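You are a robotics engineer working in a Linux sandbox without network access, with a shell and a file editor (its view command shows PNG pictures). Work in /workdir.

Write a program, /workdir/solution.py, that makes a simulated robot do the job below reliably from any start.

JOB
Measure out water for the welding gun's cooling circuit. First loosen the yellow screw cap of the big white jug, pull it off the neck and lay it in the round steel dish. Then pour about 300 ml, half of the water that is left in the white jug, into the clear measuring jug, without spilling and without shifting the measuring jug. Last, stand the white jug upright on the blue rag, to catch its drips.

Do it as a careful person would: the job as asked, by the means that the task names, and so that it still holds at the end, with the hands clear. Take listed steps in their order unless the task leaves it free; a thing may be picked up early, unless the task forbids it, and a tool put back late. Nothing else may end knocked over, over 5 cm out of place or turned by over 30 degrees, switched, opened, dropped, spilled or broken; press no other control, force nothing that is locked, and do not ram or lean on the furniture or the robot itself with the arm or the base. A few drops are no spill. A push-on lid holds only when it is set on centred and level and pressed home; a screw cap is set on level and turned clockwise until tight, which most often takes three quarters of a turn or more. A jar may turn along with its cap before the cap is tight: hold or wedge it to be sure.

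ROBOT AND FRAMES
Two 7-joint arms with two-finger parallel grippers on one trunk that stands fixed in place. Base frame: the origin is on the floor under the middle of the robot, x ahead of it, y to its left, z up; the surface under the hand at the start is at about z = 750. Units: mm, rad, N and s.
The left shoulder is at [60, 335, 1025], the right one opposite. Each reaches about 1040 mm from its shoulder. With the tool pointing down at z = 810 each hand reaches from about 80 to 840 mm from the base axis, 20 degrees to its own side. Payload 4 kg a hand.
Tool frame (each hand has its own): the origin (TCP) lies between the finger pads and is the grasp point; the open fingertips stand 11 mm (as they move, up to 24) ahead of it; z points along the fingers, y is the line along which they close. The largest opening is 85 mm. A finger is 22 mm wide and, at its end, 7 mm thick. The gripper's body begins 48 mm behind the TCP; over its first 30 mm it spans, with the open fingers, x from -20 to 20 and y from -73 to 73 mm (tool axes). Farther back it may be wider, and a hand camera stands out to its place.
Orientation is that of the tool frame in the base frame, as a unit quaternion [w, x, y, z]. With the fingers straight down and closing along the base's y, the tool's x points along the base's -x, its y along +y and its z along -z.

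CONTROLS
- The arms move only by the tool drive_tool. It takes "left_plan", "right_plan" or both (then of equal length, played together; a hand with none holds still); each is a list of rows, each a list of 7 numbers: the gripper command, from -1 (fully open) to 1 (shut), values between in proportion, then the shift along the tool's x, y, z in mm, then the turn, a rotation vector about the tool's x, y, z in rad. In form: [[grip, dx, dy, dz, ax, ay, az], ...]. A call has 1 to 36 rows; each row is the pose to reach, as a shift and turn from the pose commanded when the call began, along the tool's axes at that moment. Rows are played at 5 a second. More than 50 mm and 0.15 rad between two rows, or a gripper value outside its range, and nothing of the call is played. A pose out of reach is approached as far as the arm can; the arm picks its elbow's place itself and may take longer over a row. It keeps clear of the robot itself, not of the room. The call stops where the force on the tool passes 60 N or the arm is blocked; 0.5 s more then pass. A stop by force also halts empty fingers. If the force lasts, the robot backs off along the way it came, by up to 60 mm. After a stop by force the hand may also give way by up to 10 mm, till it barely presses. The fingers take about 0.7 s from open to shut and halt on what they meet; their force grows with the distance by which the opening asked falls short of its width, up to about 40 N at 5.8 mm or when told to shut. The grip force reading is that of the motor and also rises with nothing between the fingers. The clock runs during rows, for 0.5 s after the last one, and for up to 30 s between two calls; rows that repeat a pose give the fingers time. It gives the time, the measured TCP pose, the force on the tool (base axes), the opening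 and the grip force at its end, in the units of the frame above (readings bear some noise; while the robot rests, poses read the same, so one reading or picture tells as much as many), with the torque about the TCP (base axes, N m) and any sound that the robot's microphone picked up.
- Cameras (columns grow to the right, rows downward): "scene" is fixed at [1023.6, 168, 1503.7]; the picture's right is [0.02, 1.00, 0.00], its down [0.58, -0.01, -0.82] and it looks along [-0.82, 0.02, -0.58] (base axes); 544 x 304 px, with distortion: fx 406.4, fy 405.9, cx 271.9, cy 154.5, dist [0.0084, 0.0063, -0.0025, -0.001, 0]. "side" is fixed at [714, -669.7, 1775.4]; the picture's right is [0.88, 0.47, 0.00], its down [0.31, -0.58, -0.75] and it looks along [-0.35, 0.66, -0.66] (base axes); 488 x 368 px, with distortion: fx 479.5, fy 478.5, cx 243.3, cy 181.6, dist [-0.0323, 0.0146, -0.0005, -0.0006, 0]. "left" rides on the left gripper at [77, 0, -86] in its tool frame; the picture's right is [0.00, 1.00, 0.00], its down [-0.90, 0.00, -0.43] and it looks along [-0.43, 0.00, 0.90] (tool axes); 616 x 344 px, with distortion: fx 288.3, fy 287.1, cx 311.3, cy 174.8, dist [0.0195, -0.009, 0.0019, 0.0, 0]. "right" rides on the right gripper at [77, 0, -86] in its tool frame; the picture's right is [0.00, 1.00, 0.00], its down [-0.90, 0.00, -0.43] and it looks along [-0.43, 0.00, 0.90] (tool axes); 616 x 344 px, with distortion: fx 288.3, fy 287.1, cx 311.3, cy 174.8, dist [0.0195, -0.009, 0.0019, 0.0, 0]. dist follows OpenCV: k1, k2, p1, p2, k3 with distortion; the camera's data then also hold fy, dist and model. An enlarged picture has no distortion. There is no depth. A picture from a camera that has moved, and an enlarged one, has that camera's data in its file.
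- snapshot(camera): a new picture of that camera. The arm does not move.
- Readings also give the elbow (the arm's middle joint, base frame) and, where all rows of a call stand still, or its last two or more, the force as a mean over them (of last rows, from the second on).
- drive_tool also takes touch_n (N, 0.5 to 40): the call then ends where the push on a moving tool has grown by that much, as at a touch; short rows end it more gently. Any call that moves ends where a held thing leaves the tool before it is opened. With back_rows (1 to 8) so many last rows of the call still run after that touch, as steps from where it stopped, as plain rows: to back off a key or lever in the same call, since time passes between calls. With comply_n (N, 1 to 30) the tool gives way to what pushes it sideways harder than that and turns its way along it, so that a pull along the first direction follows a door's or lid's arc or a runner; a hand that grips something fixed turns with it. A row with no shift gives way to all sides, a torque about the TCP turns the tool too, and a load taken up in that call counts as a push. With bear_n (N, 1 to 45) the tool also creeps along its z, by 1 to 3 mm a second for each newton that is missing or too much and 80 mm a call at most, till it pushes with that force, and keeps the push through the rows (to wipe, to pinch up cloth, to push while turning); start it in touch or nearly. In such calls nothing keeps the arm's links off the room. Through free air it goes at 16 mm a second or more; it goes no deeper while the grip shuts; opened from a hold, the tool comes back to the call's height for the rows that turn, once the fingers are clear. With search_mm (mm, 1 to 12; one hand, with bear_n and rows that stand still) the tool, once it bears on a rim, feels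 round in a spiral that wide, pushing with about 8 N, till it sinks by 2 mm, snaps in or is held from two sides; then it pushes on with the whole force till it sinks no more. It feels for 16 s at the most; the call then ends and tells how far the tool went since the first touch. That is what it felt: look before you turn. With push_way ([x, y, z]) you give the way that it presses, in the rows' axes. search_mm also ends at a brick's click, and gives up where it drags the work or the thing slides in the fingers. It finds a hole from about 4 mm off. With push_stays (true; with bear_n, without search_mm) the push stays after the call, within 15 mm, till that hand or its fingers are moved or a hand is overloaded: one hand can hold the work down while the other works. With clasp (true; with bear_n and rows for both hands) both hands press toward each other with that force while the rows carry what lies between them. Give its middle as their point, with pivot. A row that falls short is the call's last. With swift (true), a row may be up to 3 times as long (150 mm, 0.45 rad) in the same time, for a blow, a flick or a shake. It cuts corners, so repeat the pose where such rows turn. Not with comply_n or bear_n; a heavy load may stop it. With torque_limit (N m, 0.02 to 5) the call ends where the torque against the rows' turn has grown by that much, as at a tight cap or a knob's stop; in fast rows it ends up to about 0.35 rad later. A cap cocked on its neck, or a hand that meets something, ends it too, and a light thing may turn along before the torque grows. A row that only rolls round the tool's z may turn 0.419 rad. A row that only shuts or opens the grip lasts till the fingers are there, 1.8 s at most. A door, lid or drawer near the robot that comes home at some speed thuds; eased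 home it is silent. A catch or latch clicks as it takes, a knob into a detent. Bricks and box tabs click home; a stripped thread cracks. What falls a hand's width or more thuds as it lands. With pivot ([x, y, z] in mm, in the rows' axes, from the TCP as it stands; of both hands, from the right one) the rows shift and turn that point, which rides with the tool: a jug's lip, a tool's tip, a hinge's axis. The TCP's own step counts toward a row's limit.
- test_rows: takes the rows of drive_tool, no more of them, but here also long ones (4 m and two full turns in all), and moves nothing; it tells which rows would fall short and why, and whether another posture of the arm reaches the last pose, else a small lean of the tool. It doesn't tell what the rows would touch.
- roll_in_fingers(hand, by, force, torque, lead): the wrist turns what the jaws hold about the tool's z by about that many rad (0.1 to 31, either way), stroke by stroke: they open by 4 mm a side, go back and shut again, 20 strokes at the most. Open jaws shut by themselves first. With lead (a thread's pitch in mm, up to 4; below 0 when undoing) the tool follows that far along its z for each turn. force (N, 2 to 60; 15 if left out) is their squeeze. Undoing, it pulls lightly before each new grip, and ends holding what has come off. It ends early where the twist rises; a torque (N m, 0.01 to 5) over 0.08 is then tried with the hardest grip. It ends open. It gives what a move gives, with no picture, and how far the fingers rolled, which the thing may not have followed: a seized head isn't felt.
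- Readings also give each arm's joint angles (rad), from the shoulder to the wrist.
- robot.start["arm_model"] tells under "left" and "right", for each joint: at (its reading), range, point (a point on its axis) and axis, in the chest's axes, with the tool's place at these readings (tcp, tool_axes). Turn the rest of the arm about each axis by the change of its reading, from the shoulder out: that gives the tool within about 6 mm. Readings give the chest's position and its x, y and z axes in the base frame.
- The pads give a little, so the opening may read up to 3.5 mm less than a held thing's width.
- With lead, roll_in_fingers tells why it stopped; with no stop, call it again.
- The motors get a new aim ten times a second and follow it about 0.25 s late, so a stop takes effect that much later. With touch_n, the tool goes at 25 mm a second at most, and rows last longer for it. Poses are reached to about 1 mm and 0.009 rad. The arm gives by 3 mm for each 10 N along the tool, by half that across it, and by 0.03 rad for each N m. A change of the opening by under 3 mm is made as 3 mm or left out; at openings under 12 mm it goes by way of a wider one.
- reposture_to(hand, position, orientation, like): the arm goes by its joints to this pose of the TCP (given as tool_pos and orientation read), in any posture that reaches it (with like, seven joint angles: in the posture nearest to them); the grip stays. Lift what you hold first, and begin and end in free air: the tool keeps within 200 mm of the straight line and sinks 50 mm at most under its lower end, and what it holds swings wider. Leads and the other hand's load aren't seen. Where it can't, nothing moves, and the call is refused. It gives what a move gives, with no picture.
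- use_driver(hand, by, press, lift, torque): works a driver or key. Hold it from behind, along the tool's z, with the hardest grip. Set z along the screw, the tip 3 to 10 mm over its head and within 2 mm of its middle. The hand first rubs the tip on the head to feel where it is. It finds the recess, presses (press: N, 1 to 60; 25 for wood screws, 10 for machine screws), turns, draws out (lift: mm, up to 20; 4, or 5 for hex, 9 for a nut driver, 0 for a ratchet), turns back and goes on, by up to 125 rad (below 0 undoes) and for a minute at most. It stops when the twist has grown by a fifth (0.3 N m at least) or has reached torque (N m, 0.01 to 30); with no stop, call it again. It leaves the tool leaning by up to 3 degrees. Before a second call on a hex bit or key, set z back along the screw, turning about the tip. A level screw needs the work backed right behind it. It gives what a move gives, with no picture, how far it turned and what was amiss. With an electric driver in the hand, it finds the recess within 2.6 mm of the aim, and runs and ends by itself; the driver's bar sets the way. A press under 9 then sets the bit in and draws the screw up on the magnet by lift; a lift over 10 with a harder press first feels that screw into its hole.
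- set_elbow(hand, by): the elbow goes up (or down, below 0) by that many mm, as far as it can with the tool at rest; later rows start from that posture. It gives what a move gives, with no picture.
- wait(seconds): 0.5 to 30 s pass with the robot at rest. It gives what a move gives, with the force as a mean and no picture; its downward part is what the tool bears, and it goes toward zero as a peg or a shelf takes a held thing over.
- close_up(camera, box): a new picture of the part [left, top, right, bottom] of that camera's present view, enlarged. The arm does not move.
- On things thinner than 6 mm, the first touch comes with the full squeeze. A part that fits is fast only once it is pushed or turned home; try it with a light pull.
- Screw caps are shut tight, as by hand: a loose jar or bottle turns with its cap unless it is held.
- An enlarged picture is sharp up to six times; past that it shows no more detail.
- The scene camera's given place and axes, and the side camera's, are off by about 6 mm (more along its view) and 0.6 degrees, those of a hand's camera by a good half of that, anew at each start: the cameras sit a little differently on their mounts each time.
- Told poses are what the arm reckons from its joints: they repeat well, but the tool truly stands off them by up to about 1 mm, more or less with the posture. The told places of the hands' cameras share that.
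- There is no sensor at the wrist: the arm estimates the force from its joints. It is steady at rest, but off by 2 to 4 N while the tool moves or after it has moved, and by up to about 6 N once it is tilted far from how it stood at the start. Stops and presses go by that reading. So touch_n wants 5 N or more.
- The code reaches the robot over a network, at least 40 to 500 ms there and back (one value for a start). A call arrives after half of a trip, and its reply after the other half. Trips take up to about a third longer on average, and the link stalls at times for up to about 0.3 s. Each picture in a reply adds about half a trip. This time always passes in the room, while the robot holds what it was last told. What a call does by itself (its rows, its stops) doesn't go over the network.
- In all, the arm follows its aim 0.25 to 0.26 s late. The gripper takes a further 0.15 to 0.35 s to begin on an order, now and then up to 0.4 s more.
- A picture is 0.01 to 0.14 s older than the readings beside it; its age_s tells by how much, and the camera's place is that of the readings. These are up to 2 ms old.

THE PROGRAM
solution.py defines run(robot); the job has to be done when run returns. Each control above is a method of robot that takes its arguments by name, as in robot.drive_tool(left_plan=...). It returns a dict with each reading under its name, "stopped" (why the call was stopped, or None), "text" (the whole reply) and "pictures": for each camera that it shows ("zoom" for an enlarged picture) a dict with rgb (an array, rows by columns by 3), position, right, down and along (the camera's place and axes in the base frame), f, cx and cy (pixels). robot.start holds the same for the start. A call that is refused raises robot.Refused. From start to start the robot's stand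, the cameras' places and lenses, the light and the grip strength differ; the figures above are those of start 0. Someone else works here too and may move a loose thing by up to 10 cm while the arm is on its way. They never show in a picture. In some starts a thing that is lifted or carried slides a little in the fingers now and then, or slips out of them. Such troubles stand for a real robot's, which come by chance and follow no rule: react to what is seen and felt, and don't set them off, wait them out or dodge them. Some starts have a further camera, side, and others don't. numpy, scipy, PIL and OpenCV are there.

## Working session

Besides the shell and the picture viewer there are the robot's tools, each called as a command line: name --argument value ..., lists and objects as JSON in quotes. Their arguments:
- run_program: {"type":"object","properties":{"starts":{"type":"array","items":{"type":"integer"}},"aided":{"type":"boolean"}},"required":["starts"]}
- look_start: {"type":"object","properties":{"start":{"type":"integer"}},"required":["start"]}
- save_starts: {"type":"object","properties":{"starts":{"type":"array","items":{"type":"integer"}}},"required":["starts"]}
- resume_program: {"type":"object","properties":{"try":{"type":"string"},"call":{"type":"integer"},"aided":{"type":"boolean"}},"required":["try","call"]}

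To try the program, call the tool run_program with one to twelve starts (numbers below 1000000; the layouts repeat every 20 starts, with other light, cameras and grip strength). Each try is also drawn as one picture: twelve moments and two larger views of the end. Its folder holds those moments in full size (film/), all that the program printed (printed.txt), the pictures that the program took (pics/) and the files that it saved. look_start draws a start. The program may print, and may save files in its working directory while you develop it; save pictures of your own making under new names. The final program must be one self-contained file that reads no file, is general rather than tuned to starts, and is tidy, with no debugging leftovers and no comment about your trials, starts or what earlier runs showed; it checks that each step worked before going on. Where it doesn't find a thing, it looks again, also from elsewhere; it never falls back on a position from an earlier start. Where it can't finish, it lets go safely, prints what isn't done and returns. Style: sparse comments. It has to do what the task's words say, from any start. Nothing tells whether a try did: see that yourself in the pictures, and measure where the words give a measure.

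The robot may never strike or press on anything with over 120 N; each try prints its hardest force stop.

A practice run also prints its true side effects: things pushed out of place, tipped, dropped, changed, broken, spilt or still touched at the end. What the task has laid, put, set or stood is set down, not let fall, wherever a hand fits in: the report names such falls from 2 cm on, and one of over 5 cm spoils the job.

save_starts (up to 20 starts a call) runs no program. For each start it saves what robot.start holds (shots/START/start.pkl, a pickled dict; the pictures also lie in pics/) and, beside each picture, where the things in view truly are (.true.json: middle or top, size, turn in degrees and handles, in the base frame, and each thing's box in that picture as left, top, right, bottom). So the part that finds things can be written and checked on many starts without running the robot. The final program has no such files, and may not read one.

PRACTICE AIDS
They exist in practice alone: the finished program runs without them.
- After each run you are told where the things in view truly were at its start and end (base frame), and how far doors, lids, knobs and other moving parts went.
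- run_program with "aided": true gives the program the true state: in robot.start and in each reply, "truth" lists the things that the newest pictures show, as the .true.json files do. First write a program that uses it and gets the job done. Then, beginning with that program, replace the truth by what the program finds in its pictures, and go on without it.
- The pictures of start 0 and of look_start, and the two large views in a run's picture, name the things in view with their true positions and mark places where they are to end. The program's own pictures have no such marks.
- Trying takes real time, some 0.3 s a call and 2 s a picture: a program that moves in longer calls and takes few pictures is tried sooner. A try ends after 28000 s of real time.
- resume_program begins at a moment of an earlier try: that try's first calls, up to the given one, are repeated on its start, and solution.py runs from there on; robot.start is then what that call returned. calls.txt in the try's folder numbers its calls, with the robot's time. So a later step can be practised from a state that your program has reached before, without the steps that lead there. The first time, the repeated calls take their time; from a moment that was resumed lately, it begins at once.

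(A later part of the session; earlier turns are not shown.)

View /workdir/v/m_scene0.png

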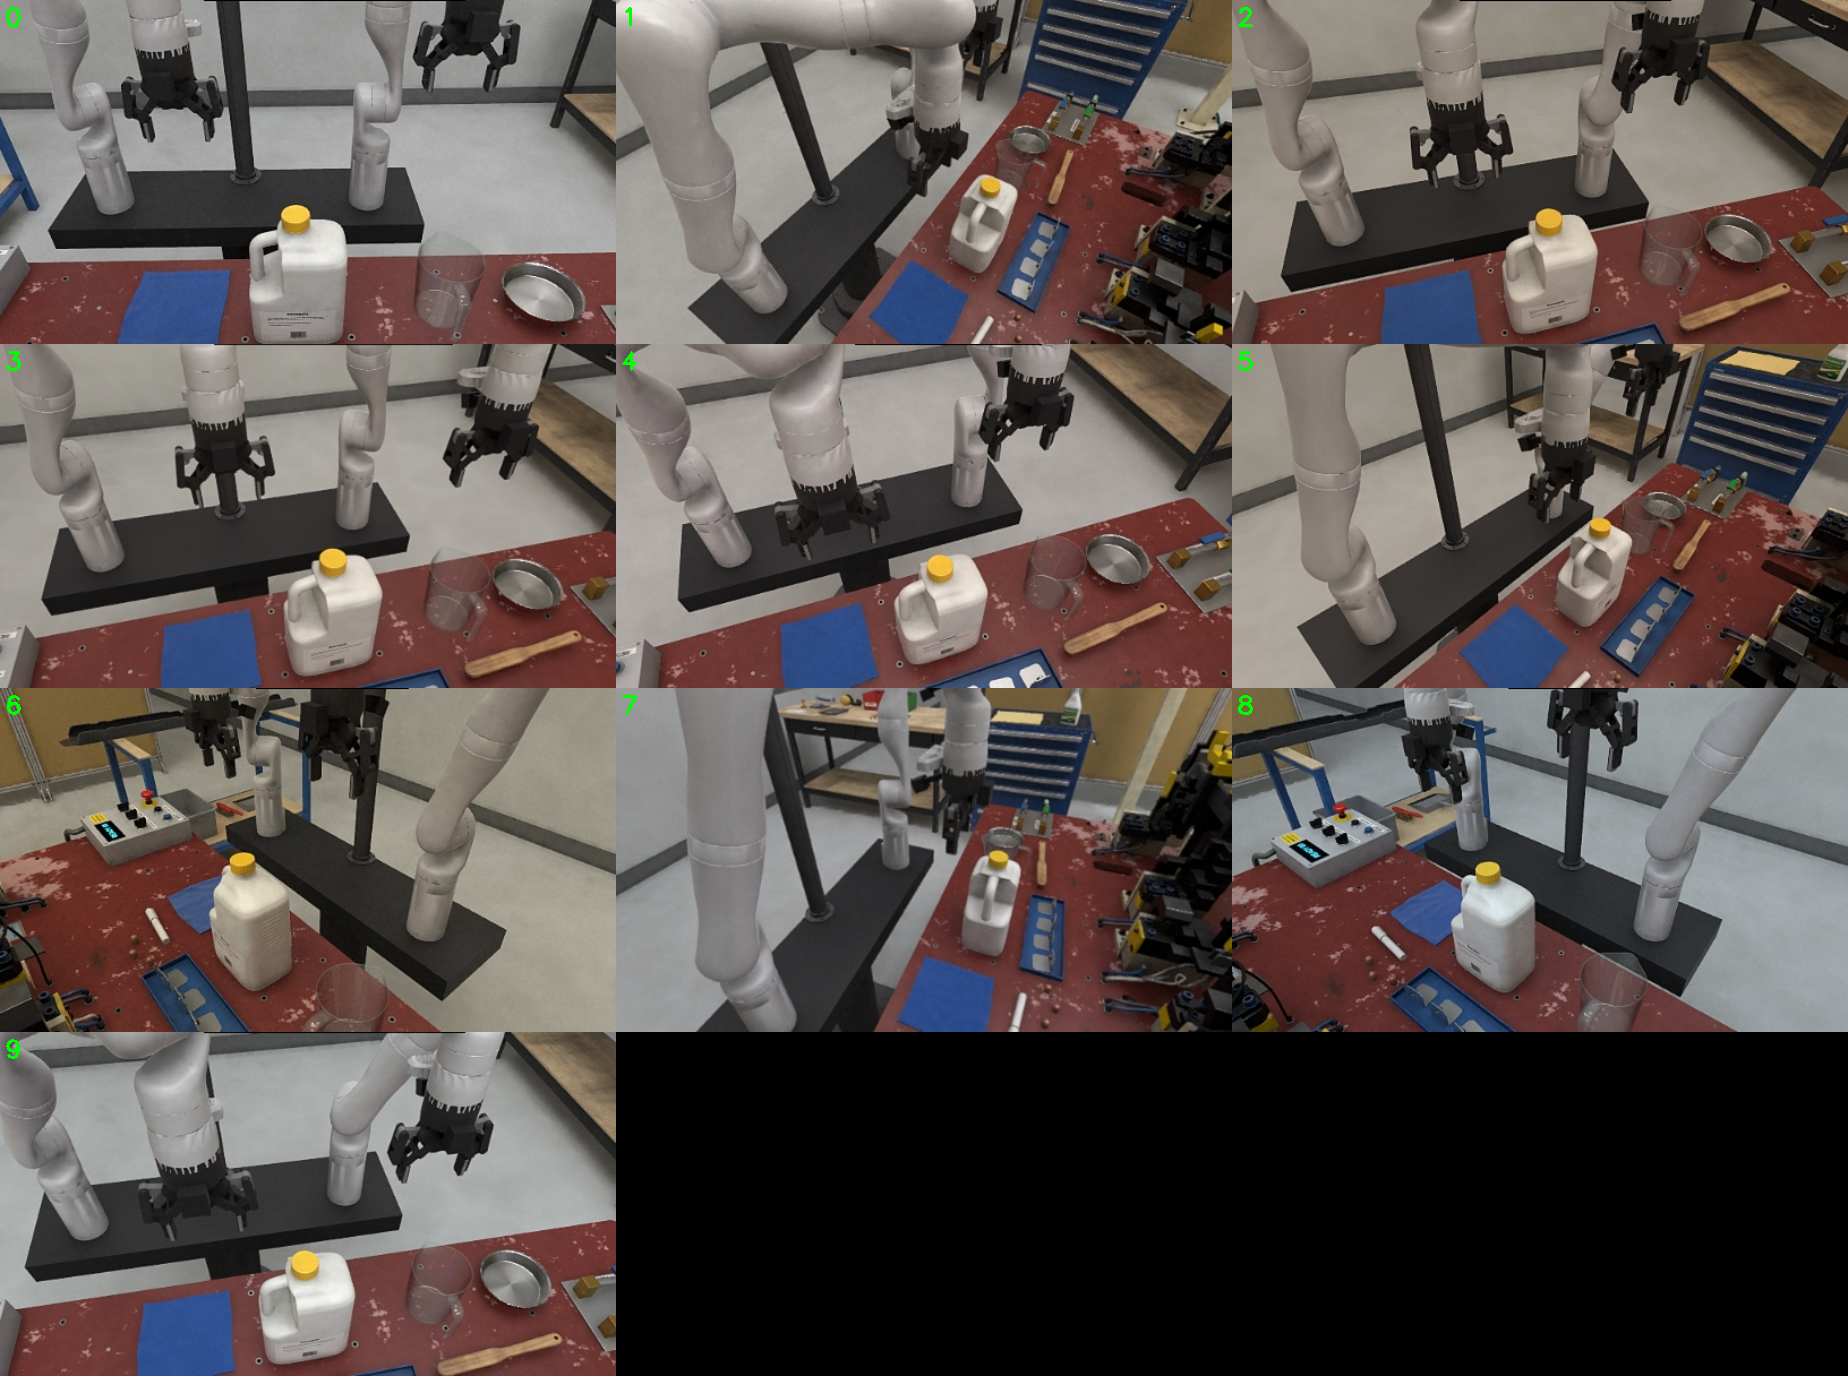

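View /workdir/v/m_left0.png

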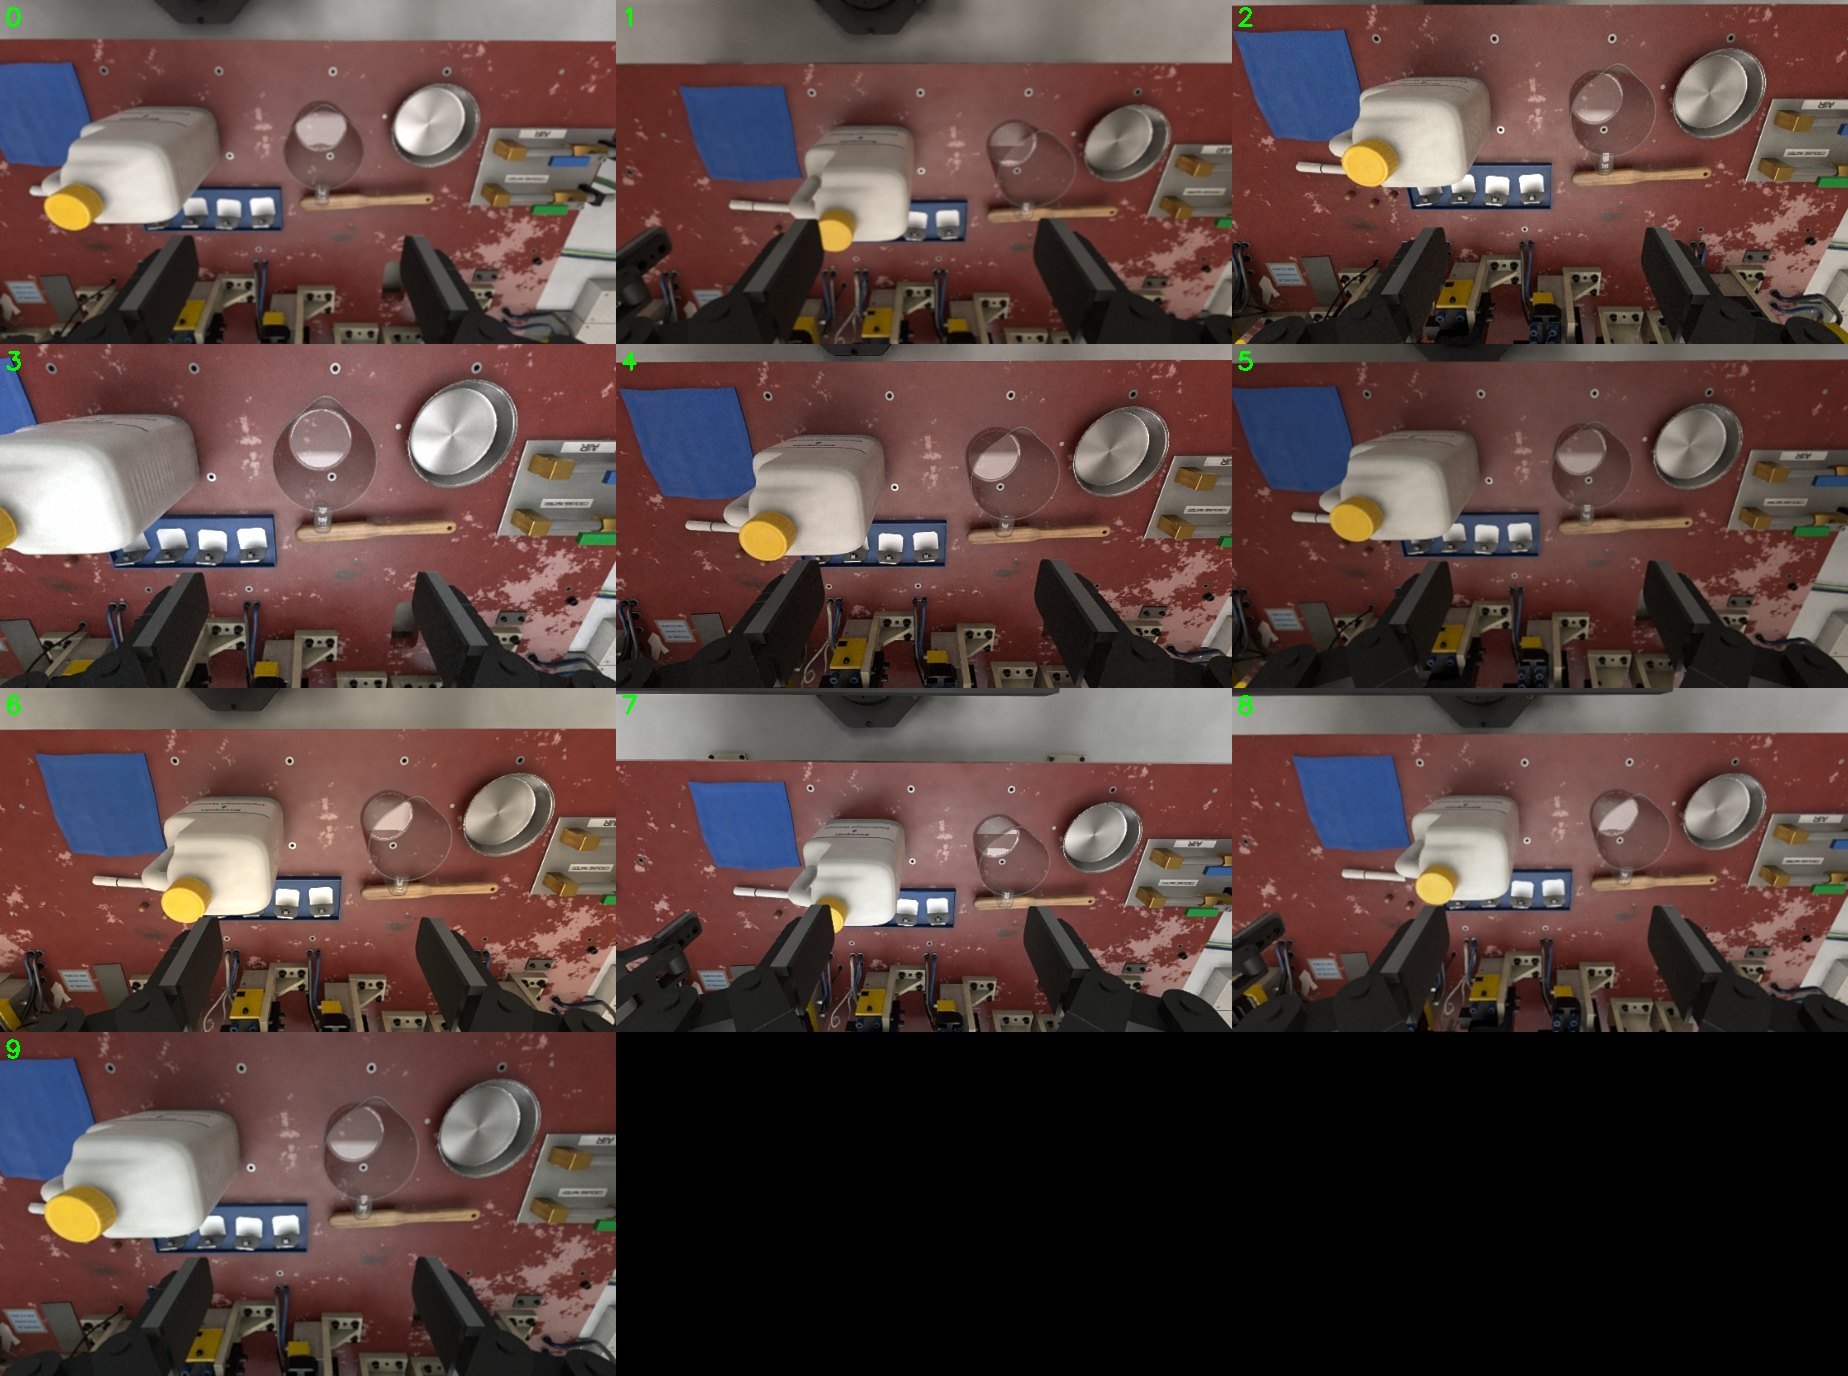

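View /workdir/v/m_side0.png

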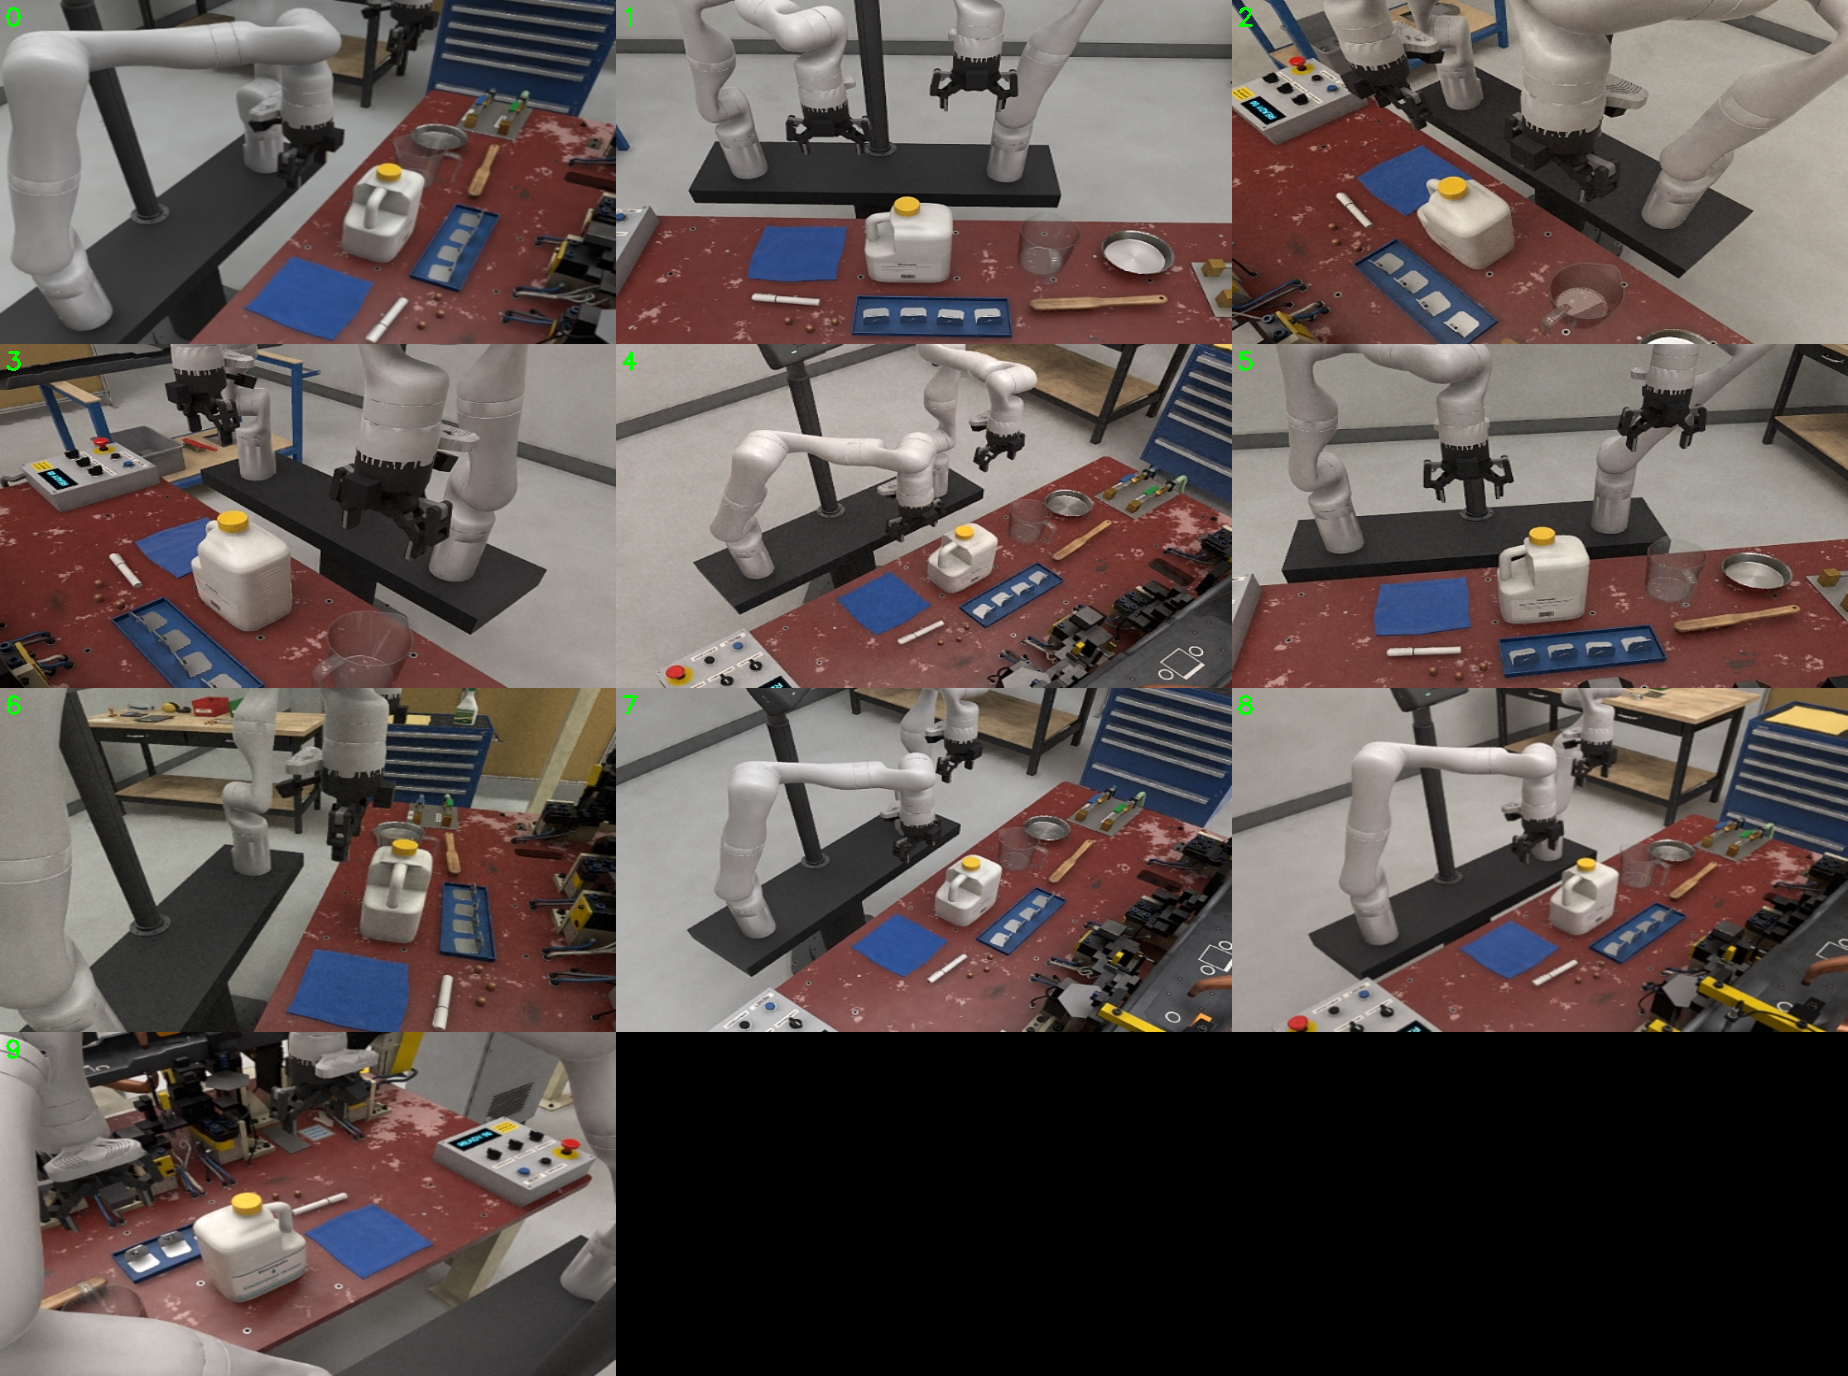

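```bash
cd /workdir; cat > lib0.py <<'E'
import numpy as np, cv2, pickle, time
from scipy.spatial.transform import Rotation as Rot
def pose(r,h):
    q=r[h+'_orientation']
    return np.array(r[h+'_tool_pos'],float), Rot.from_quat([q[1],q[2],q[3],q[0]]).as_matrix()
def quat(R):
    q=Rot.from_matrix(R).as_quat(); return [float(q[3]),float(q[0]),float(q[1]),float(q[2])]
def axes(z,y):
    z=np.array(z,float); z/=np.linalg.norm(z); y=np.array(y,float); y-=z*(y@z); y/=np.linalg.norm(y)
    return np.column_stack([np.cross(y,z),y,z])
def proj(c,P):
    d=np.atleast_2d(P)-c['position']
    x=d@c['right']/(d@c['along']); y=d@c['down']/(d@c['along'])
    k=c.get('dist')
    if k is not None:
        r2=x*x+y*y; s=1+k[0]*r2+k[1]*r2**2+k[4]*r2**3
        x,y=x*s+2*k[2]*x*y+k[3]*(r2+2*x*x), y*s+k[2]*(r2+2*y*y)+2*k[3]*x*y
    return np.column_stack([c['cx']+c['f']*x,c['cy']+c.get('fy',c['f'])*y])
def zoom(robot,cam,c,P,rad):
    u=proj(c,P)[0]; d=(np.array(P)-c['position'])@c['along']; s=rad*c['f']/d
    H,W=c['rgb'].shape[:2]
    box=[max(0,u[0]-s),max(0,u[1]-s),min(W,u[0]+s),min(H,u[1]+s)]
    return robot.close_up(camera=cam,box=[int(round(b)) for b in box])
def rows(p0,R0,p1,R1,g,step=40,ang=0.12,n=None):
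    d=R0.T@(np.array(p1)-p0); a=Rot.from_matrix(R0.T@R1).as_rotvec()
    n=n or max(1,int(np.ceil(max(np.linalg.norm(d)/step,np.linalg.norm(a)/ang))))
    return [[g,*(d*k/n).tolist(),*(a*k/n).tolist()] for k in range(1,n+1)]
def truth(r,name):
    for t in r['truth']:
        if t['name']==name: return t
E
cat > e1.py <<'E'
def run(robot):
    s=robot.start
    print(s['truth'])
    J=np.array(truth(s,'deionised water jug')['centre']); M=np.array(truth(s,'measuring jug')['centre'])
    for cam in ['scene','side']:
        c=s['pictures'][cam]
        r=zoom(robot,cam,c,J,170); print(r['text']); print({k:(v if k!='rgb' else v.shape) for k,v in r['pictures']['zoom'].items()})
        r=zoom(robot,cam,c,J+[0,-30,60],90)
        r=zoom(robot,cam,c,M,110)
    # right hand: look from the robot side
    p,R=pose(s,'right')
    R1=axes([0,1,-0.0],[-1,0,0])
    print(R1)
    R1=axes([0,1,-0.2],[1,0,0])
    print(R1)
    r=robot.drive_tool(right_plan=rows(p,R,[J[0],J[1]-300,1000],R,-1))
    print(r['text']); print(list(r['pictures']))
    p,R=pose(r,'right')
    for sg in (1,-1):
        R1=axes([0,1,-0.2],[sg,0,0])
        print(robot.test_rows(right_plan=rows(p,R,[J[0],J[1]-250,930],R1,-1))['text'])
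E
cat lib0.py e1.py > solution.py
```

```text
(no output)
```

run_program --starts '[1]' --aided true

```text
start 1: the program ran to its end; ended at 7 s after 9 calls; force stops 0; side effects: none; picture: runs/002_start1/film.png
truly, at the start (base frame, mm): deionised water jug middle [450.0, 100.0, 884.0], turned -90.0 degrees; measuring jug middle [445.0, 380.0, 822.0], turned 0.0 degrees; shop rag middle [413.0, -142.0, 753.0], its own corners [[316.0, -48.0, 753.0], [317.0, -233.0, 753.0], [503.0, -233.0, 755.0], [503.0, -48.0, 753.0]], 100% lying open; lid middle [450.0, 100.0, 1010.0], turned -90.0 degrees; marker pen middle [568.0, -140.0, 759.0], turned -95.0 degrees; reinforcing bracket middle [610.0, 42.0, 775.0], turned -83.0 degrees; worn electrode cap middle [630.0, -35.0, 761.0], turned -90.0 degrees
truly, at the end (base frame, mm): deionised water jug middle [450.0, 100.0, 884.0], turned -90.0 degrees; measuring jug middle [445.0, 380.0, 822.0], turned 0.0 degrees; shop rag middle [413.0, -142.0, 753.0], its own corners [[316.0, -48.0, 753.0], [317.0, -233.0, 753.0], [503.0, -233.0, 755.0], [503.0, -48.0, 753.0]], 100% lying open; lid middle [450.0, 100.0, 1010.0], turned -90.0 degrees; marker pen middle [568.0, -140.0, 759.0], turned -95.0 degrees; worn electrode cap middle [630.0, -125.0, 761.0], turned -90.0 degrees; worn electrode cap middle [650.0, -80.0, 761.0], turned -90.0 degrees; worn electrode cap middle [630.0, -35.0, 761.0], turned -90.0 degrees; reinforcing bracket middle [610.0, 42.0, 775.0], turned -83.0 degrees; blue reset button middle [355.0, -530.0, 834.0], slid to -0.0 (shut 0.0, open 4.0); reinforcing bracket middle [606.0, 114.0, 775.0], turned -88.0 degrees
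truly, parts that move: blue reset button slides from 0 (shut) to 4 (open) mm: -0 at the start, -0 to -0 on the way, -0 at the end
753.0], [317.0, -233.0, 753.0]], 'top_z': 755.0, 'own_corners': [[316.0, -48.0, 753.0], [317.0, -233.0, 753.0], [503.0, -233.0, 755.0], [503.0, -48.0, 753.0]], 'lies_open': 1.0}, {'name': 'lid', 'centre': [450.0, 100.0, 1010.0], 'size': [48.0, 48.0, 22.0], 'yaw': -90.0, 'tilt': 0, 'foot_top_z': [999.0, 1021.0]}, {'name': 'marker pen', 'centre': [568.0, -140.0, 759.0], 'size': [135.0, 20.0, 18.0], 'yaw': -95.0, 'tilt': 0, 'foot_top_z': [750.0, 768.0]}, {'name': 'reinforcing bracket', 'centre': [610.0, 42.0, 775.0], 'size': [50.0, 44.0, 44.0], 'yaw': -83.0, 'tilt': 0, 'foot_top_z': [753.0, 797.0]}, {'name': 'worn electrode cap', 'centre': [630.0, -35.0, 761.0], 'size': [16.0, 16.0, 22.0], 'yaw': -90.0, 'tilt': 0, 'foot_top_z': [750.0, 772.0]}]
2.64 times; it has an f, cx and cy of its own
{'position': array([ 588.9, -404.5, 1599.3]), 'right': array([0.8403, 0.5421, 0.    ]), 'down': array([ 0.3989, -0.6184, -0.6771]), 'along': array([-0.3671,  0.569 , -0.7359]), 'f': 773.2, 'cx': 132.8, 'cy': 48.8, 'age_s': 0.049, 'rgb': (307, 544, 3)}
2.70 times; it has an f, cx and cy of its own
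{'position': array([1168.6,  147.4, 1850. ]), 'right': array([-0.0227,  0.9997,  0.    ]), 'down': array([ 0.705,  0.016, -0.709]), 'along': array([-0.7088, -0.0161, -0.7052]), 'f': 1295.6, 'cx': 278.6, 'cy': -6.5, 'age_s': 0.068, 'rgb': (372, 488, 3)}
[[-0. -1.  0.]
 [ 0.  0.  1.]
 [-1.  0. -0.]]
[[-0.          1.          0.        ]
 [ 0.19611614  0.          0.98058068]
 [ 0.98058068  0.         -0.19611614]]
clock: 5.7
left_tool_pos: [311.3, 211.3, 1214.5]
left_orientation: [0.0, 0.0, 1.0, 0.0]
left_wrist_force: [-0.5, -0.1, 0.2]
left_ft_torque: [0.01, -0.12, 0.02]
left_grip_width: 85.3
left_grip_force: 0.0
left_joint angles: [1.731, -0.204, 1.009, 1.403, 0.178, 1.845, 2.459]
left_elbow: [80.9, 407.1, 1438.1]
right_tool_pos: [450.3, -199.5, 1000.1]
right_orientation: [0.001, -0.001, 1.0, 0.0]
right_wrist_force: [2.8, 2.8, 1.7]
right_ft_torque: [-0.25, 0.38, -0.06]
right_grip_width: 85.3
right_grip_force: 0.1
right_joint angles: [0.365, 0.288, 0.059, 1.67, -0.017, 1.183, 2.841]
right_elbow: [174.0, -292.1, 1427.9]
right joints allow a turn about the tool's z of: [6.283, -0.175]
chest position: [-0.1, 0.1, 1024.9]
chest axes: [[1.0, 0.0, 0.0], [0.0, 1.0, 0.0], [0.0, 0.0, 1.0]]
[]
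every row is in reach
right hand would fall short: row 15, 16, 17 (row 15: joint 2, 7 at its end (1 is at the shoulder); short by 8.0 mm and 0.157 rad; another posture of the arm reaches the last pose)
```

```bash
cd /workdir; ls -R runs/002_start1; cat runs/002_start1/calls.txt; python3 -c "
import cv2,glob,numpy as np
fs=sorted(glob.glob('runs/002_start1/pics/*zoom*.png')); print(fs)
ims=[cv2.imread(f) for f in fs]; print([i.shape for i in ims])
ims=[cv2.copyMakeBorder(i,0,380-i.shape[0],0,550-i.shape[1],0) for i in ims]
cv2.imwrite('v/a.png',np.vstack([np.hstack(ims[:3]),np.hstack(ims[3:])]))
"
```

```text
runs/002_start1:
calls.txt
film
film.png
pics
printed.txt
solution.py

runs/002_start1/film:
00_0s.png
01_0s.png
02_0s.png
03_6s.png
04_6s.png
05_6s.png
06_6s.png
07_6s.png
08_6s.png
09_7s.png
10_7s.png
11_7s.png

runs/002_start1/pics:
000_left.json
000_left.png
000_right.json
000_right.png
000_scene.json
000_scene.png
000_side.json
000_side.png
001_zoom.json
001_zoom.png
002_zoom.json
002_zoom.png
003_zoom.json
003_zoom.png
004_zoom.json
004_zoom.png
005_zoom.json
005_zoom.png
006_zoom.json
006_zoom.png
1 0.2 s close_up
2 0.7 s close_up
3 1.2 s close_up
4 1.8 s close_up
5 2.3 s close_up
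6 2.8 s close_up
7 5.7 s drive_tool
8 6.1 s test_rows
9 6.4 s test_rows
['runs/002_start1/pics/001_zoom.png', 'runs/002_start1/pics/002_zoom.png', 'runs/002_start1/pics/003_zoom.png', 'runs/002_start1/pics/004_zoom.png', 'runs/002_start1/pics/005_zoom.png', 'runs/002_start1/pics/006_zoom.png']
[(307, 544, 3), (307, 544, 3), (307, 544, 3), (372, 488, 3), (372, 488, 3), (372, 488, 3)]
```

View /workdir/v/a.png

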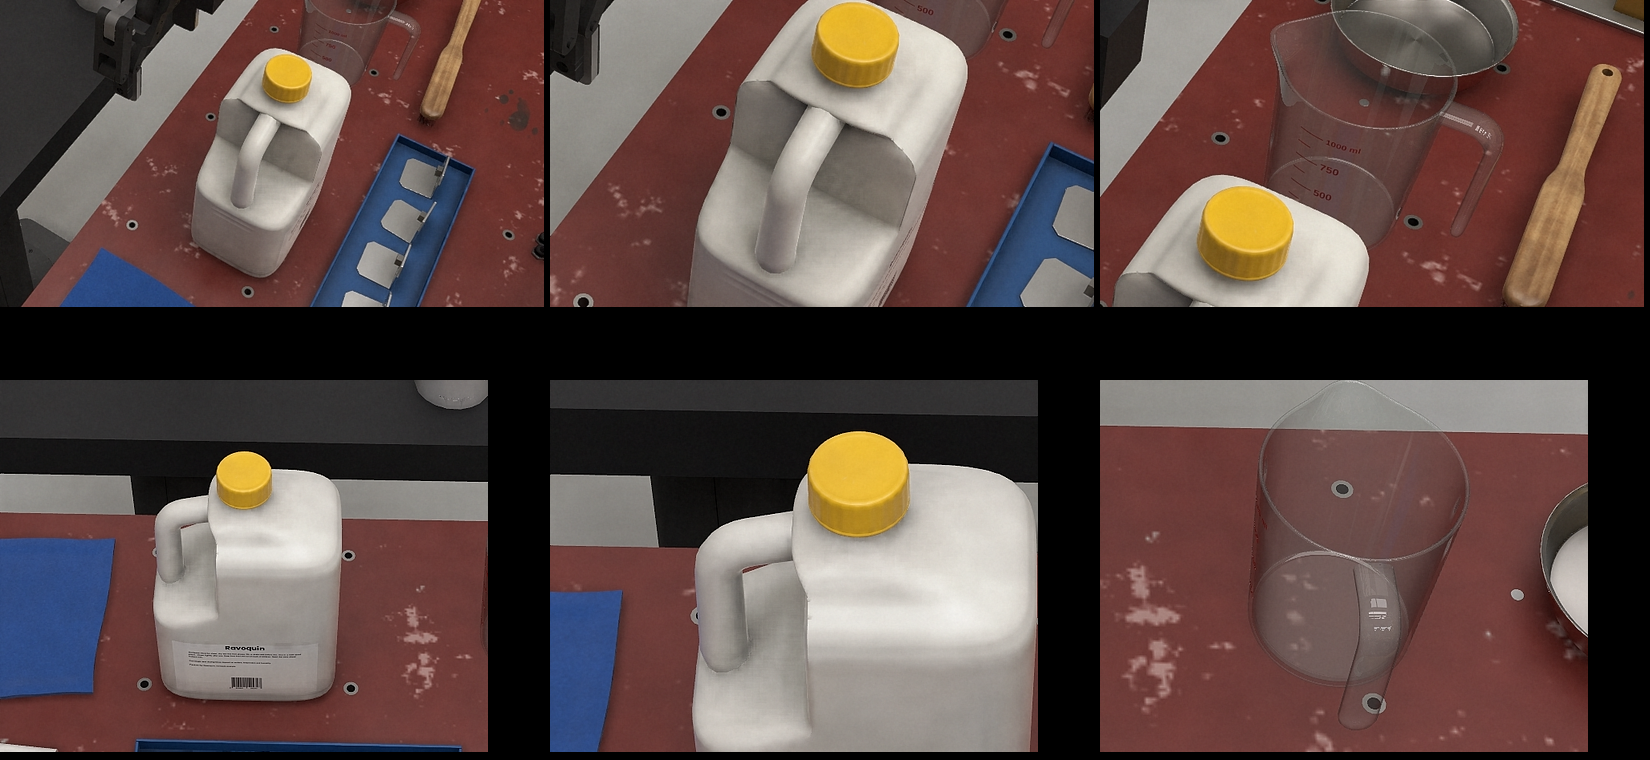

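```bash
cd /workdir; cat > kin.py <<'E'
import numpy as np, pickle
from scipy.spatial.transform import Rotation as Rot
from scipy.optimize import least_squares
from lib0 import *
S=pickle.load(open('/workdir/shots/0/start.pkl','rb'))
C=np.array([0,0,1024.8])
def fk(h,q):
    m=S['arm_model'][h]; R=np.eye(3); t=np.zeros(3); pts=[]; ax=[]
    for a,p,w,qi in zip(m['at'],m['point'],m['axis'],q):
        p=np.array(p); w=np.array(w)/np.linalg.norm(w)
        pts.append(R@p+t+C); ax.append(R@w)
        Ri=Rot.from_rotvec(w*(qi-a)).as_matrix()
        t=t+R@(p-Ri@p); R=R@Ri
    return R@np.array(m['tcp'])+t+C, R@np.array(m['tool_axes']).T, np.array(pts), np.array(ax)
def ik(h,p,R,q0,w=0.02):
    rg=np.array(S['arm_model'][h]['range']); q0=np.clip(q0,rg[:,0]+1e-3,rg[:,1]-1e-3)
    def f(q):
        a,B,_,_=fk(h,q)
        return np.r_[(a-p)/100,Rot.from_matrix(B@R.T).as_rotvec()*2,w*(q-q0)]
    s=least_squares(f,q0,bounds=(rg[:,0],rg[:,1]))
    return s.x,np.linalg.norm(s.fun[:6])
if __name__=='__main__':
    np.set_printoptions(precision=2,suppress=True,linewidth=150)
    for h in('left','right'):
        p,R,pts,ax=fk(h,np.zeros(7)); print(h,p,R,pts,ax,sep='\n')
    for pitch in (0,20,35):
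      for sg in (1,-1):
       for pd in (1,-1):
        print('pitch',pitch,'camera','up' if sg>0 else 'down','pour toward x',pd)
        a=np.radians(pitch); R0=axes([0,np.cos(a),-np.sin(a)],[sg,0,0])
        best=None
        for q7 in(-2,0,2):
            q,e=ik('right',np.array([450,30,921]),R0,np.array([0,0.6,0,1.9,1.2,1.4,q7]))
            if best is None or e<best[1]-1e-3: best=(q,e)
        q,e=best; print('  grasp',q,round(e,3),fk('right',q)[2][3])
        for th in (0,30,60,90,115):
            T=Rot.from_rotvec([0,pd*np.radians(th),0]).as_matrix()
            lip=np.array([445,400,1100-th*1.3]); p=lip+T@np.array([-pd*19,-70,-97])
            q,e=ik('right',p,T@R0,q); print('  ',th,q,round(e,3),fk('right',q)[2][[3,5]].ravel())
E
python3 kin.py
```

```text
left
[  60.21  328.76 2069.48]
[[-1. -0.  0.]
 [ 0. -1.  0.]
 [ 0.  0.  1.]]
[[  60.    330.    896.4 ]
 [  59.97  335.41 1024.8 ]
 [  60.05  341.71 1235.2 ]
 [  60.02  335.41 1445.6 ]
 [  60.12  329.06 1654.09]
 [  60.11  328.82 1759.98]
 [  60.18  328.71 1927.38]]
[[ 0.  0. -1.]
 [ 0.  1.  0.]
 [ 0.  0.  1.]
 [ 0.  1. -0.]
 [ 0.  0.  1.]
 [ 0.  1. -0.]
 [ 0.  0.  1.]]
right
[  59.84 -328.68 2069.38]
[[-1. -0. -0.]
 [ 0. -1. -0.]
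 [-0. -0.  1.]]
[[  60.   -330.    896.4 ]
 [  59.98 -335.38 1024.8 ]
 [  60.   -341.75 1235.2 ]
 [  59.98 -335.39 1445.55]
 [  59.91 -329.02 1653.94]
 [  59.9  -328.86 1759.88]
 [  59.86 -328.68 1927.38]]
[[ 0.  0.  1.]
 [ 0.  1.  0.]
 [ 0.  0. -1.]
 [ 0.  1. -0.]
 [ 0. -0. -1.]
 [-0.  1.  0.]
 [ 0.  0. -1.]]
pitch 0 camera up pour toward x 1
  grasp [-0.49  1.39 -0.94  1.98  1.84 -0.66 -0.15] 0.001 [ 420.36 -531.14 1107.16]
   0 [ 0.23  1.24 -0.98  1.62  1.08 -0.57  0.1 ] 0.001 [ 446.85 -246.4  1167.85  426.33   20.49 1002.94]
   30 [ 0.23  1.31 -1.07  1.73  0.85 -0.58 -0.08] 0.0 [ 456.36 -244.47 1137.51  380.24   20.5   986.37]
   60 [ 0.22  1.39 -1.2   1.8   0.65 -0.55 -0.31] 0.0 [ 464.89 -248.76 1106.07  351.63   20.5   989.78]
   90 [ 0.19  1.48 -1.35  1.81  0.45 -0.48 -0.54] 0.0 [ 472.57 -260.02 1070.06  348.07   20.5  1001.79]
   115 [ 0.16  1.56 -1.46  1.77  0.29 -0.38 -0.73] 0.0 [ 476.77 -272.11 1036.12  365.13   20.5  1008.5 ]
pitch 0 camera up pour toward x -1
  grasp [-0.49  1.39 -0.94  1.98  1.84 -0.66 -0.15] 0.001 [ 420.36 -531.14 1107.16]
   0 [ 0.19  1.31 -1.07  1.51  1.3  -0.46 -0.05] 0.0 [ 459.82 -263.38 1138.06  464.3    20.49 1002.98]
   30 [ 0.21  1.32 -0.96  1.35  1.53 -0.55  0.19] 0.0 [ 458.35 -251.48 1135.51  510.16   20.5   986.55]
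   60 [ 0.23  1.31 -0.91  1.25  1.65 -0.58  0.54] 0.0 [ 456.74 -245.26 1136.67  538.72   20.5   990.05]
   90 [ 0.22  1.3  -0.93  1.24  1.69 -0.57  1.02] 0.0 [ 456.06 -248.04 1141.07  542.24   20.5  1002.12]
   115 [ 0.21  1.3  -0.98  1.3   1.63 -0.52  1.54] 0.0 [ 456.63 -255.03 1143.84  525.15   20.5  1008.82]
pitch 0 camera down pour toward x 1
  grasp [-0.21  1.14 -0.47  1.99 -1.55  1.15 -0.07] 0.002 [ 431.04 -414.05 1204.59]
   0 [ 0.38  1.08 -0.66  1.63 -2.1   0.81 -0.1 ] 0.0 [ 406.11 -200.31 1225.94  425.82   20.49 1002.99]
   30 [ 0.35  1.15 -0.8   1.74 -2.24  0.79 -0.35] 0.0 [ 420.99 -205.25 1201.47  379.84   20.5   986.56]
   60 [ 0.31  1.22 -0.96  1.8  -2.37  0.72 -0.63] 0.0 [ 437.23 -218.99 1174.74  351.3    20.5   990.07]
   90 [ 0.24  1.32 -1.15  1.81 -2.48  0.59 -0.92] 0.0 [ 456.2  -242.31 1136.44  347.84   20.5  1002.15]
   115 [ 0.18  1.43 -1.31  1.77 -2.58  0.45 -1.14] 0.0 [ 470.38 -264.08 1091.07  364.99   20.5  1008.9 ]
pitch 0 camera down pour toward x -1
  grasp [-0.21  1.14 -0.47  1.99 -1.55  1.15 -0.07] 0.002 [ 431.04 -414.05 1204.59]
   0 [ 0.35  1.12 -0.67  1.51 -1.96  0.77 -0.23] 0.0 [ 416.24 -208.57 1213.    463.79   20.49 1002.97]
   30 [ 0.37  1.16 -0.56  1.36 -1.85  0.83  0.11] 0.0 [ 419.82 -195.44 1196.51  509.76   20.5   986.45]
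   60 [ 0.4   1.17 -0.48  1.26 -1.79  0.87  0.51] 0.0 [ 417.82 -186.56 1193.47  538.33   20.5   989.88]
   90 [ 0.42  1.14 -0.43  1.25 -1.81  0.9   0.99] 0.0 [ 409.98 -180.63 1204.41  541.85   20.5  1001.92]
   115 [ 0.45  1.09 -0.39  1.32 -1.88  0.92  1.46] 0.0 [ 398.37 -174.33 1220.57  524.74   20.5  1008.64]
pitch 20 camera up pour toward x 1
  grasp [-0.06  0.82 -0.33  2.03 -1.54  0.96  2.8 ] 0.001 [ 364.12 -354.05 1314.6 ]
   0 [ 0.5   0.84 -0.49  1.55 -1.77  0.49  2.45] 0.0 [ 334.8  -185.61 1308.88  425.83   39.1  1108.72]
   30 [ 0.48  0.91 -0.51  1.55 -1.61  0.64  1.89] 0.0 [ 354.17 -182.33 1286.94  432.76   39.08 1078.02]
   60 [ 0.45  1.   -0.55  1.53 -1.57  0.79  1.45] 0.0 [ 378.51 -182.14 1256.66  442.97   39.08 1042.76]
   90 [ 0.41  1.11 -0.61  1.5  -1.59  0.92  1.05] 0.0 [ 405.35 -185.28 1216.78  453.65   39.09 1001.9 ]
   115 [ 0.38  1.21 -0.67  1.46 -1.63  1.01  0.75] 0.0 [ 426.37 -189.59 1176.89  460.84   39.1   963.91]
pitch 20 camera up pour toward x -1
  grasp [-0.06  0.82 -0.33  2.03 -1.54  0.96  2.8 ] 0.001 [ 364.12 -354.05 1314.6 ]
   0 [ 0.51  0.87 -0.42  1.44 -1.61  0.55  2.28] 0.001 [ 342.48 -180.29 1298.39  463.82   39.08 1108.67]
   30 [ 0.67  0.87 -0.14  1.49 -2.07  0.65  3.05] 0.001 [ 315.14 -135.97 1297.38  456.98   39.18 1078.18]
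   60 [ 1.32  1.17  1.08  1.56 -2.65  1.25  3.05] 0.001 [ 164.93   46.05 1181.96  446.78   39.19 1042.83]
   90 [ 1.45  1.57  1.62  1.59 -3.05  1.37  3.05] 0.157 [ 123.65   86.06 1018.57  434.63   40.88 1028.3 ]
   115 [ 1.52  1.76  1.95  1.67 -3.05  1.28  3.05] 0.595 [  94.71   81.13  941.04  386.71   56.38 1054.92]
pitch 20 camera down pour toward x 1
  grasp [-0.45  1.09 -0.98  2.01  1.92 -0.42  2.64] 0.001 [ 389.98 -496.76 1225.82]
   0 [ 0.25  1.06 -1.05  1.54  1.53 -0.1   2.61] 0.001 [ 414.3  -247.89 1236.58  426.4    39.22 1109.03]
   30 [ 0.32  1.03 -0.86  1.54  1.75 -0.39  1.86] 0.001 [ 402.88 -225.46 1245.26  432.97   39.17 1078.19]
   60 [ 0.32  1.1  -0.84  1.52  1.77 -0.58  1.41] 0.0 [ 417.07 -220.25 1218.57  443.27   39.21 1042.97]
   90 [ 0.3   1.21 -0.87  1.49  1.73 -0.73  1.04] 0.0 [ 436.37 -220.71 1178.08  454.     39.22 1002.08]
   115 [ 0.29  1.31 -0.9   1.45  1.67 -0.82  0.74] 0.0 [ 451.2  -223.05 1137.15  461.23   39.21  964.04]
pitch 20 camera down pour toward x -1
  grasp [-0.45  1.09 -0.98  2.01  1.92 -0.42  2.64] 0.001 [ 389.98 -496.76 1225.82]
   0 [ 0.3   1.01 -0.87  1.43  1.88 -0.26  2.18] 0.001 [ 400.21 -233.03 1252.72  464.03   39.16 1108.9 ]
   30 [ 0.18  1.29 -1.28  1.46  2.47  0.18  2.42] 0.001 [ 457.2  -267.14 1149.03  457.2    39.23 1078.44]
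   60 [ 0.17  1.43 -1.39  1.5   2.95  0.38  2.62] 0.0 [ 471.54 -270.67 1090.19  446.87   39.2  1043.12]
   90 [ 0.17  1.48 -1.45  1.53  3.05  0.48  3.05] 0.214 [ 474.09 -268.41 1068.5   434.51   42.   1038.1 ]
   115 [ 0.28  1.22 -1.18  1.61  3.05  0.67  3.05] 0.654 [ 440.12 -228.82 1174.49  383.21   59.98 1064.04]
pitch 35 camera up pour toward x 1
  grasp [-0.28  0.81 -0.83  1.97  2.17 -0.42 -0.97] 0.001 [ 346.05 -421.41 1319.62]
   0 [ 0.6   0.77 -0.44  1.38  2.31 -0.42 -1.71] 0.001 [ 303.89 -172.19 1329.22  425.99   76.48 1180.56]
   30 [ 0.54  0.89 -0.47  1.29  2.22 -0.72 -1.98] 0.0 [ 341.55 -167.64 1292.07  468.83   76.57 1140.38]
   60 [ 0.49  1.05 -0.54  1.21  2.11 -0.97 -2.24] 0.0 [ 383.13 -165.36 1238.22  505.29   76.56 1078.86]
   90 [ 0.45  1.22 -0.62  1.14  1.98 -1.14 -2.49] 0.0 [ 418.02 -165.08 1172.09  525.62   76.54 1002.13]
   115 [ 0.43  1.37 -0.7   1.1   1.85 -1.23 -2.7 ] 0.0 [ 437.61 -166.4  1112.67  526.15   76.53  933.8 ]
pitch 35 camera up pour toward x -1
  grasp [-0.28  0.81 -0.83  1.97  2.17 -0.42 -0.97] 0.001 [ 346.05 -421.41 1319.62]
   0 [ 0.58  0.82 -0.41  1.26  2.37 -0.5  -1.75] 0.001 [ 318.91 -168.25 1314.39  463.97   76.48 1180.56]
   30 [ 0.49  0.87 -0.65  1.43  2.66  0.03 -1.49] 0.001 [ 344.72 -184.32 1298.28  421.18   76.63 1140.48]
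   60 [ 0.53  0.94 -0.65  1.56  2.99  0.53 -1.37] 0.0 [ 354.83 -166.18 1276.42  384.68   76.6  1078.91]
   90 [ 1.62  1.56  1.49  1.66  3.05  1.01 -3.02] 0.065 [  51.08   90.83 1023.71  363.44   77.45  990.59]
   115 [ 1.63  1.8   1.61  1.64  2.66  1.01 -2.68] 0.0 [ 49.74  78.46 923.56 363.97  76.53 933.55]
pitch 35 camera down pour toward x 1
  grasp [-0.47  1.12 -1.3   1.96  0.56  0.29 -2.37] 0.0 [ 390.24 -509.81 1213.91]
   0 [ 0.34  0.97 -1.05  1.37  0.5   0.34 -2.73] 0.0 [ 388.07 -223.73 1266.04  426.18   76.37 1180.4 ]
   30 [ 0.28  1.19 -1.25  1.28  0.28  0.55 -2.78] 0.0 [ 435.35 -232.46 1188.32  468.88   76.41 1140.08]
   60 [ 0.26  1.39 -1.38  1.2   0.08  0.7  -2.88] 0.0 [ 461.34 -233.58 1107.22  505.25   76.42 1078.54]
   90 [ 0.26  1.58 -1.47  1.13 -0.12  0.8  -3.01] 0.0 [ 469.37 -232.04 1025.18  525.47   76.43 1001.82]
   115 [ 0.27  1.7  -1.45  1.1  -0.42  0.85 -3.05] 0.0 [ 465.89 -229.03  977.54  525.88   76.44  933.53]
pitch 35 camera down pour toward x -1
  grasp [-0.47  1.12 -1.3   1.96  0.56  0.29 -2.37] 0.0 [ 390.24 -509.81 1213.91]
   0 [ 0.31  1.05 -1.11  1.25  0.52  0.44 -2.67] 0.0 [ 406.49 -226.85 1240.27  464.15   76.36 1180.38]
   30 [ 0.52  0.86 -0.6   1.43  0.57 -0.03 -2.57] 0.001 [ 337.56 -179.28 1302.86  421.47   76.39 1140.26]
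   60 [ 0.84  0.83 -0.09  1.58  0.2  -0.54 -2.08] 0.001 [ 270.93 -103.61 1309.93  385.02   76.33 1078.73]
   90 [ 0.99  0.95  0.11  1.64  0.04 -1.02 -1.68] 0.0 [ 252.04  -46.05 1268.81  364.67   76.34 1002.01]
   115 [ 1.07  1.1   0.23  1.61 -0.01 -1.38 -1.41] 0.0 [ 245.54   -3.06 1213.83  364.17   76.36  933.71]
```

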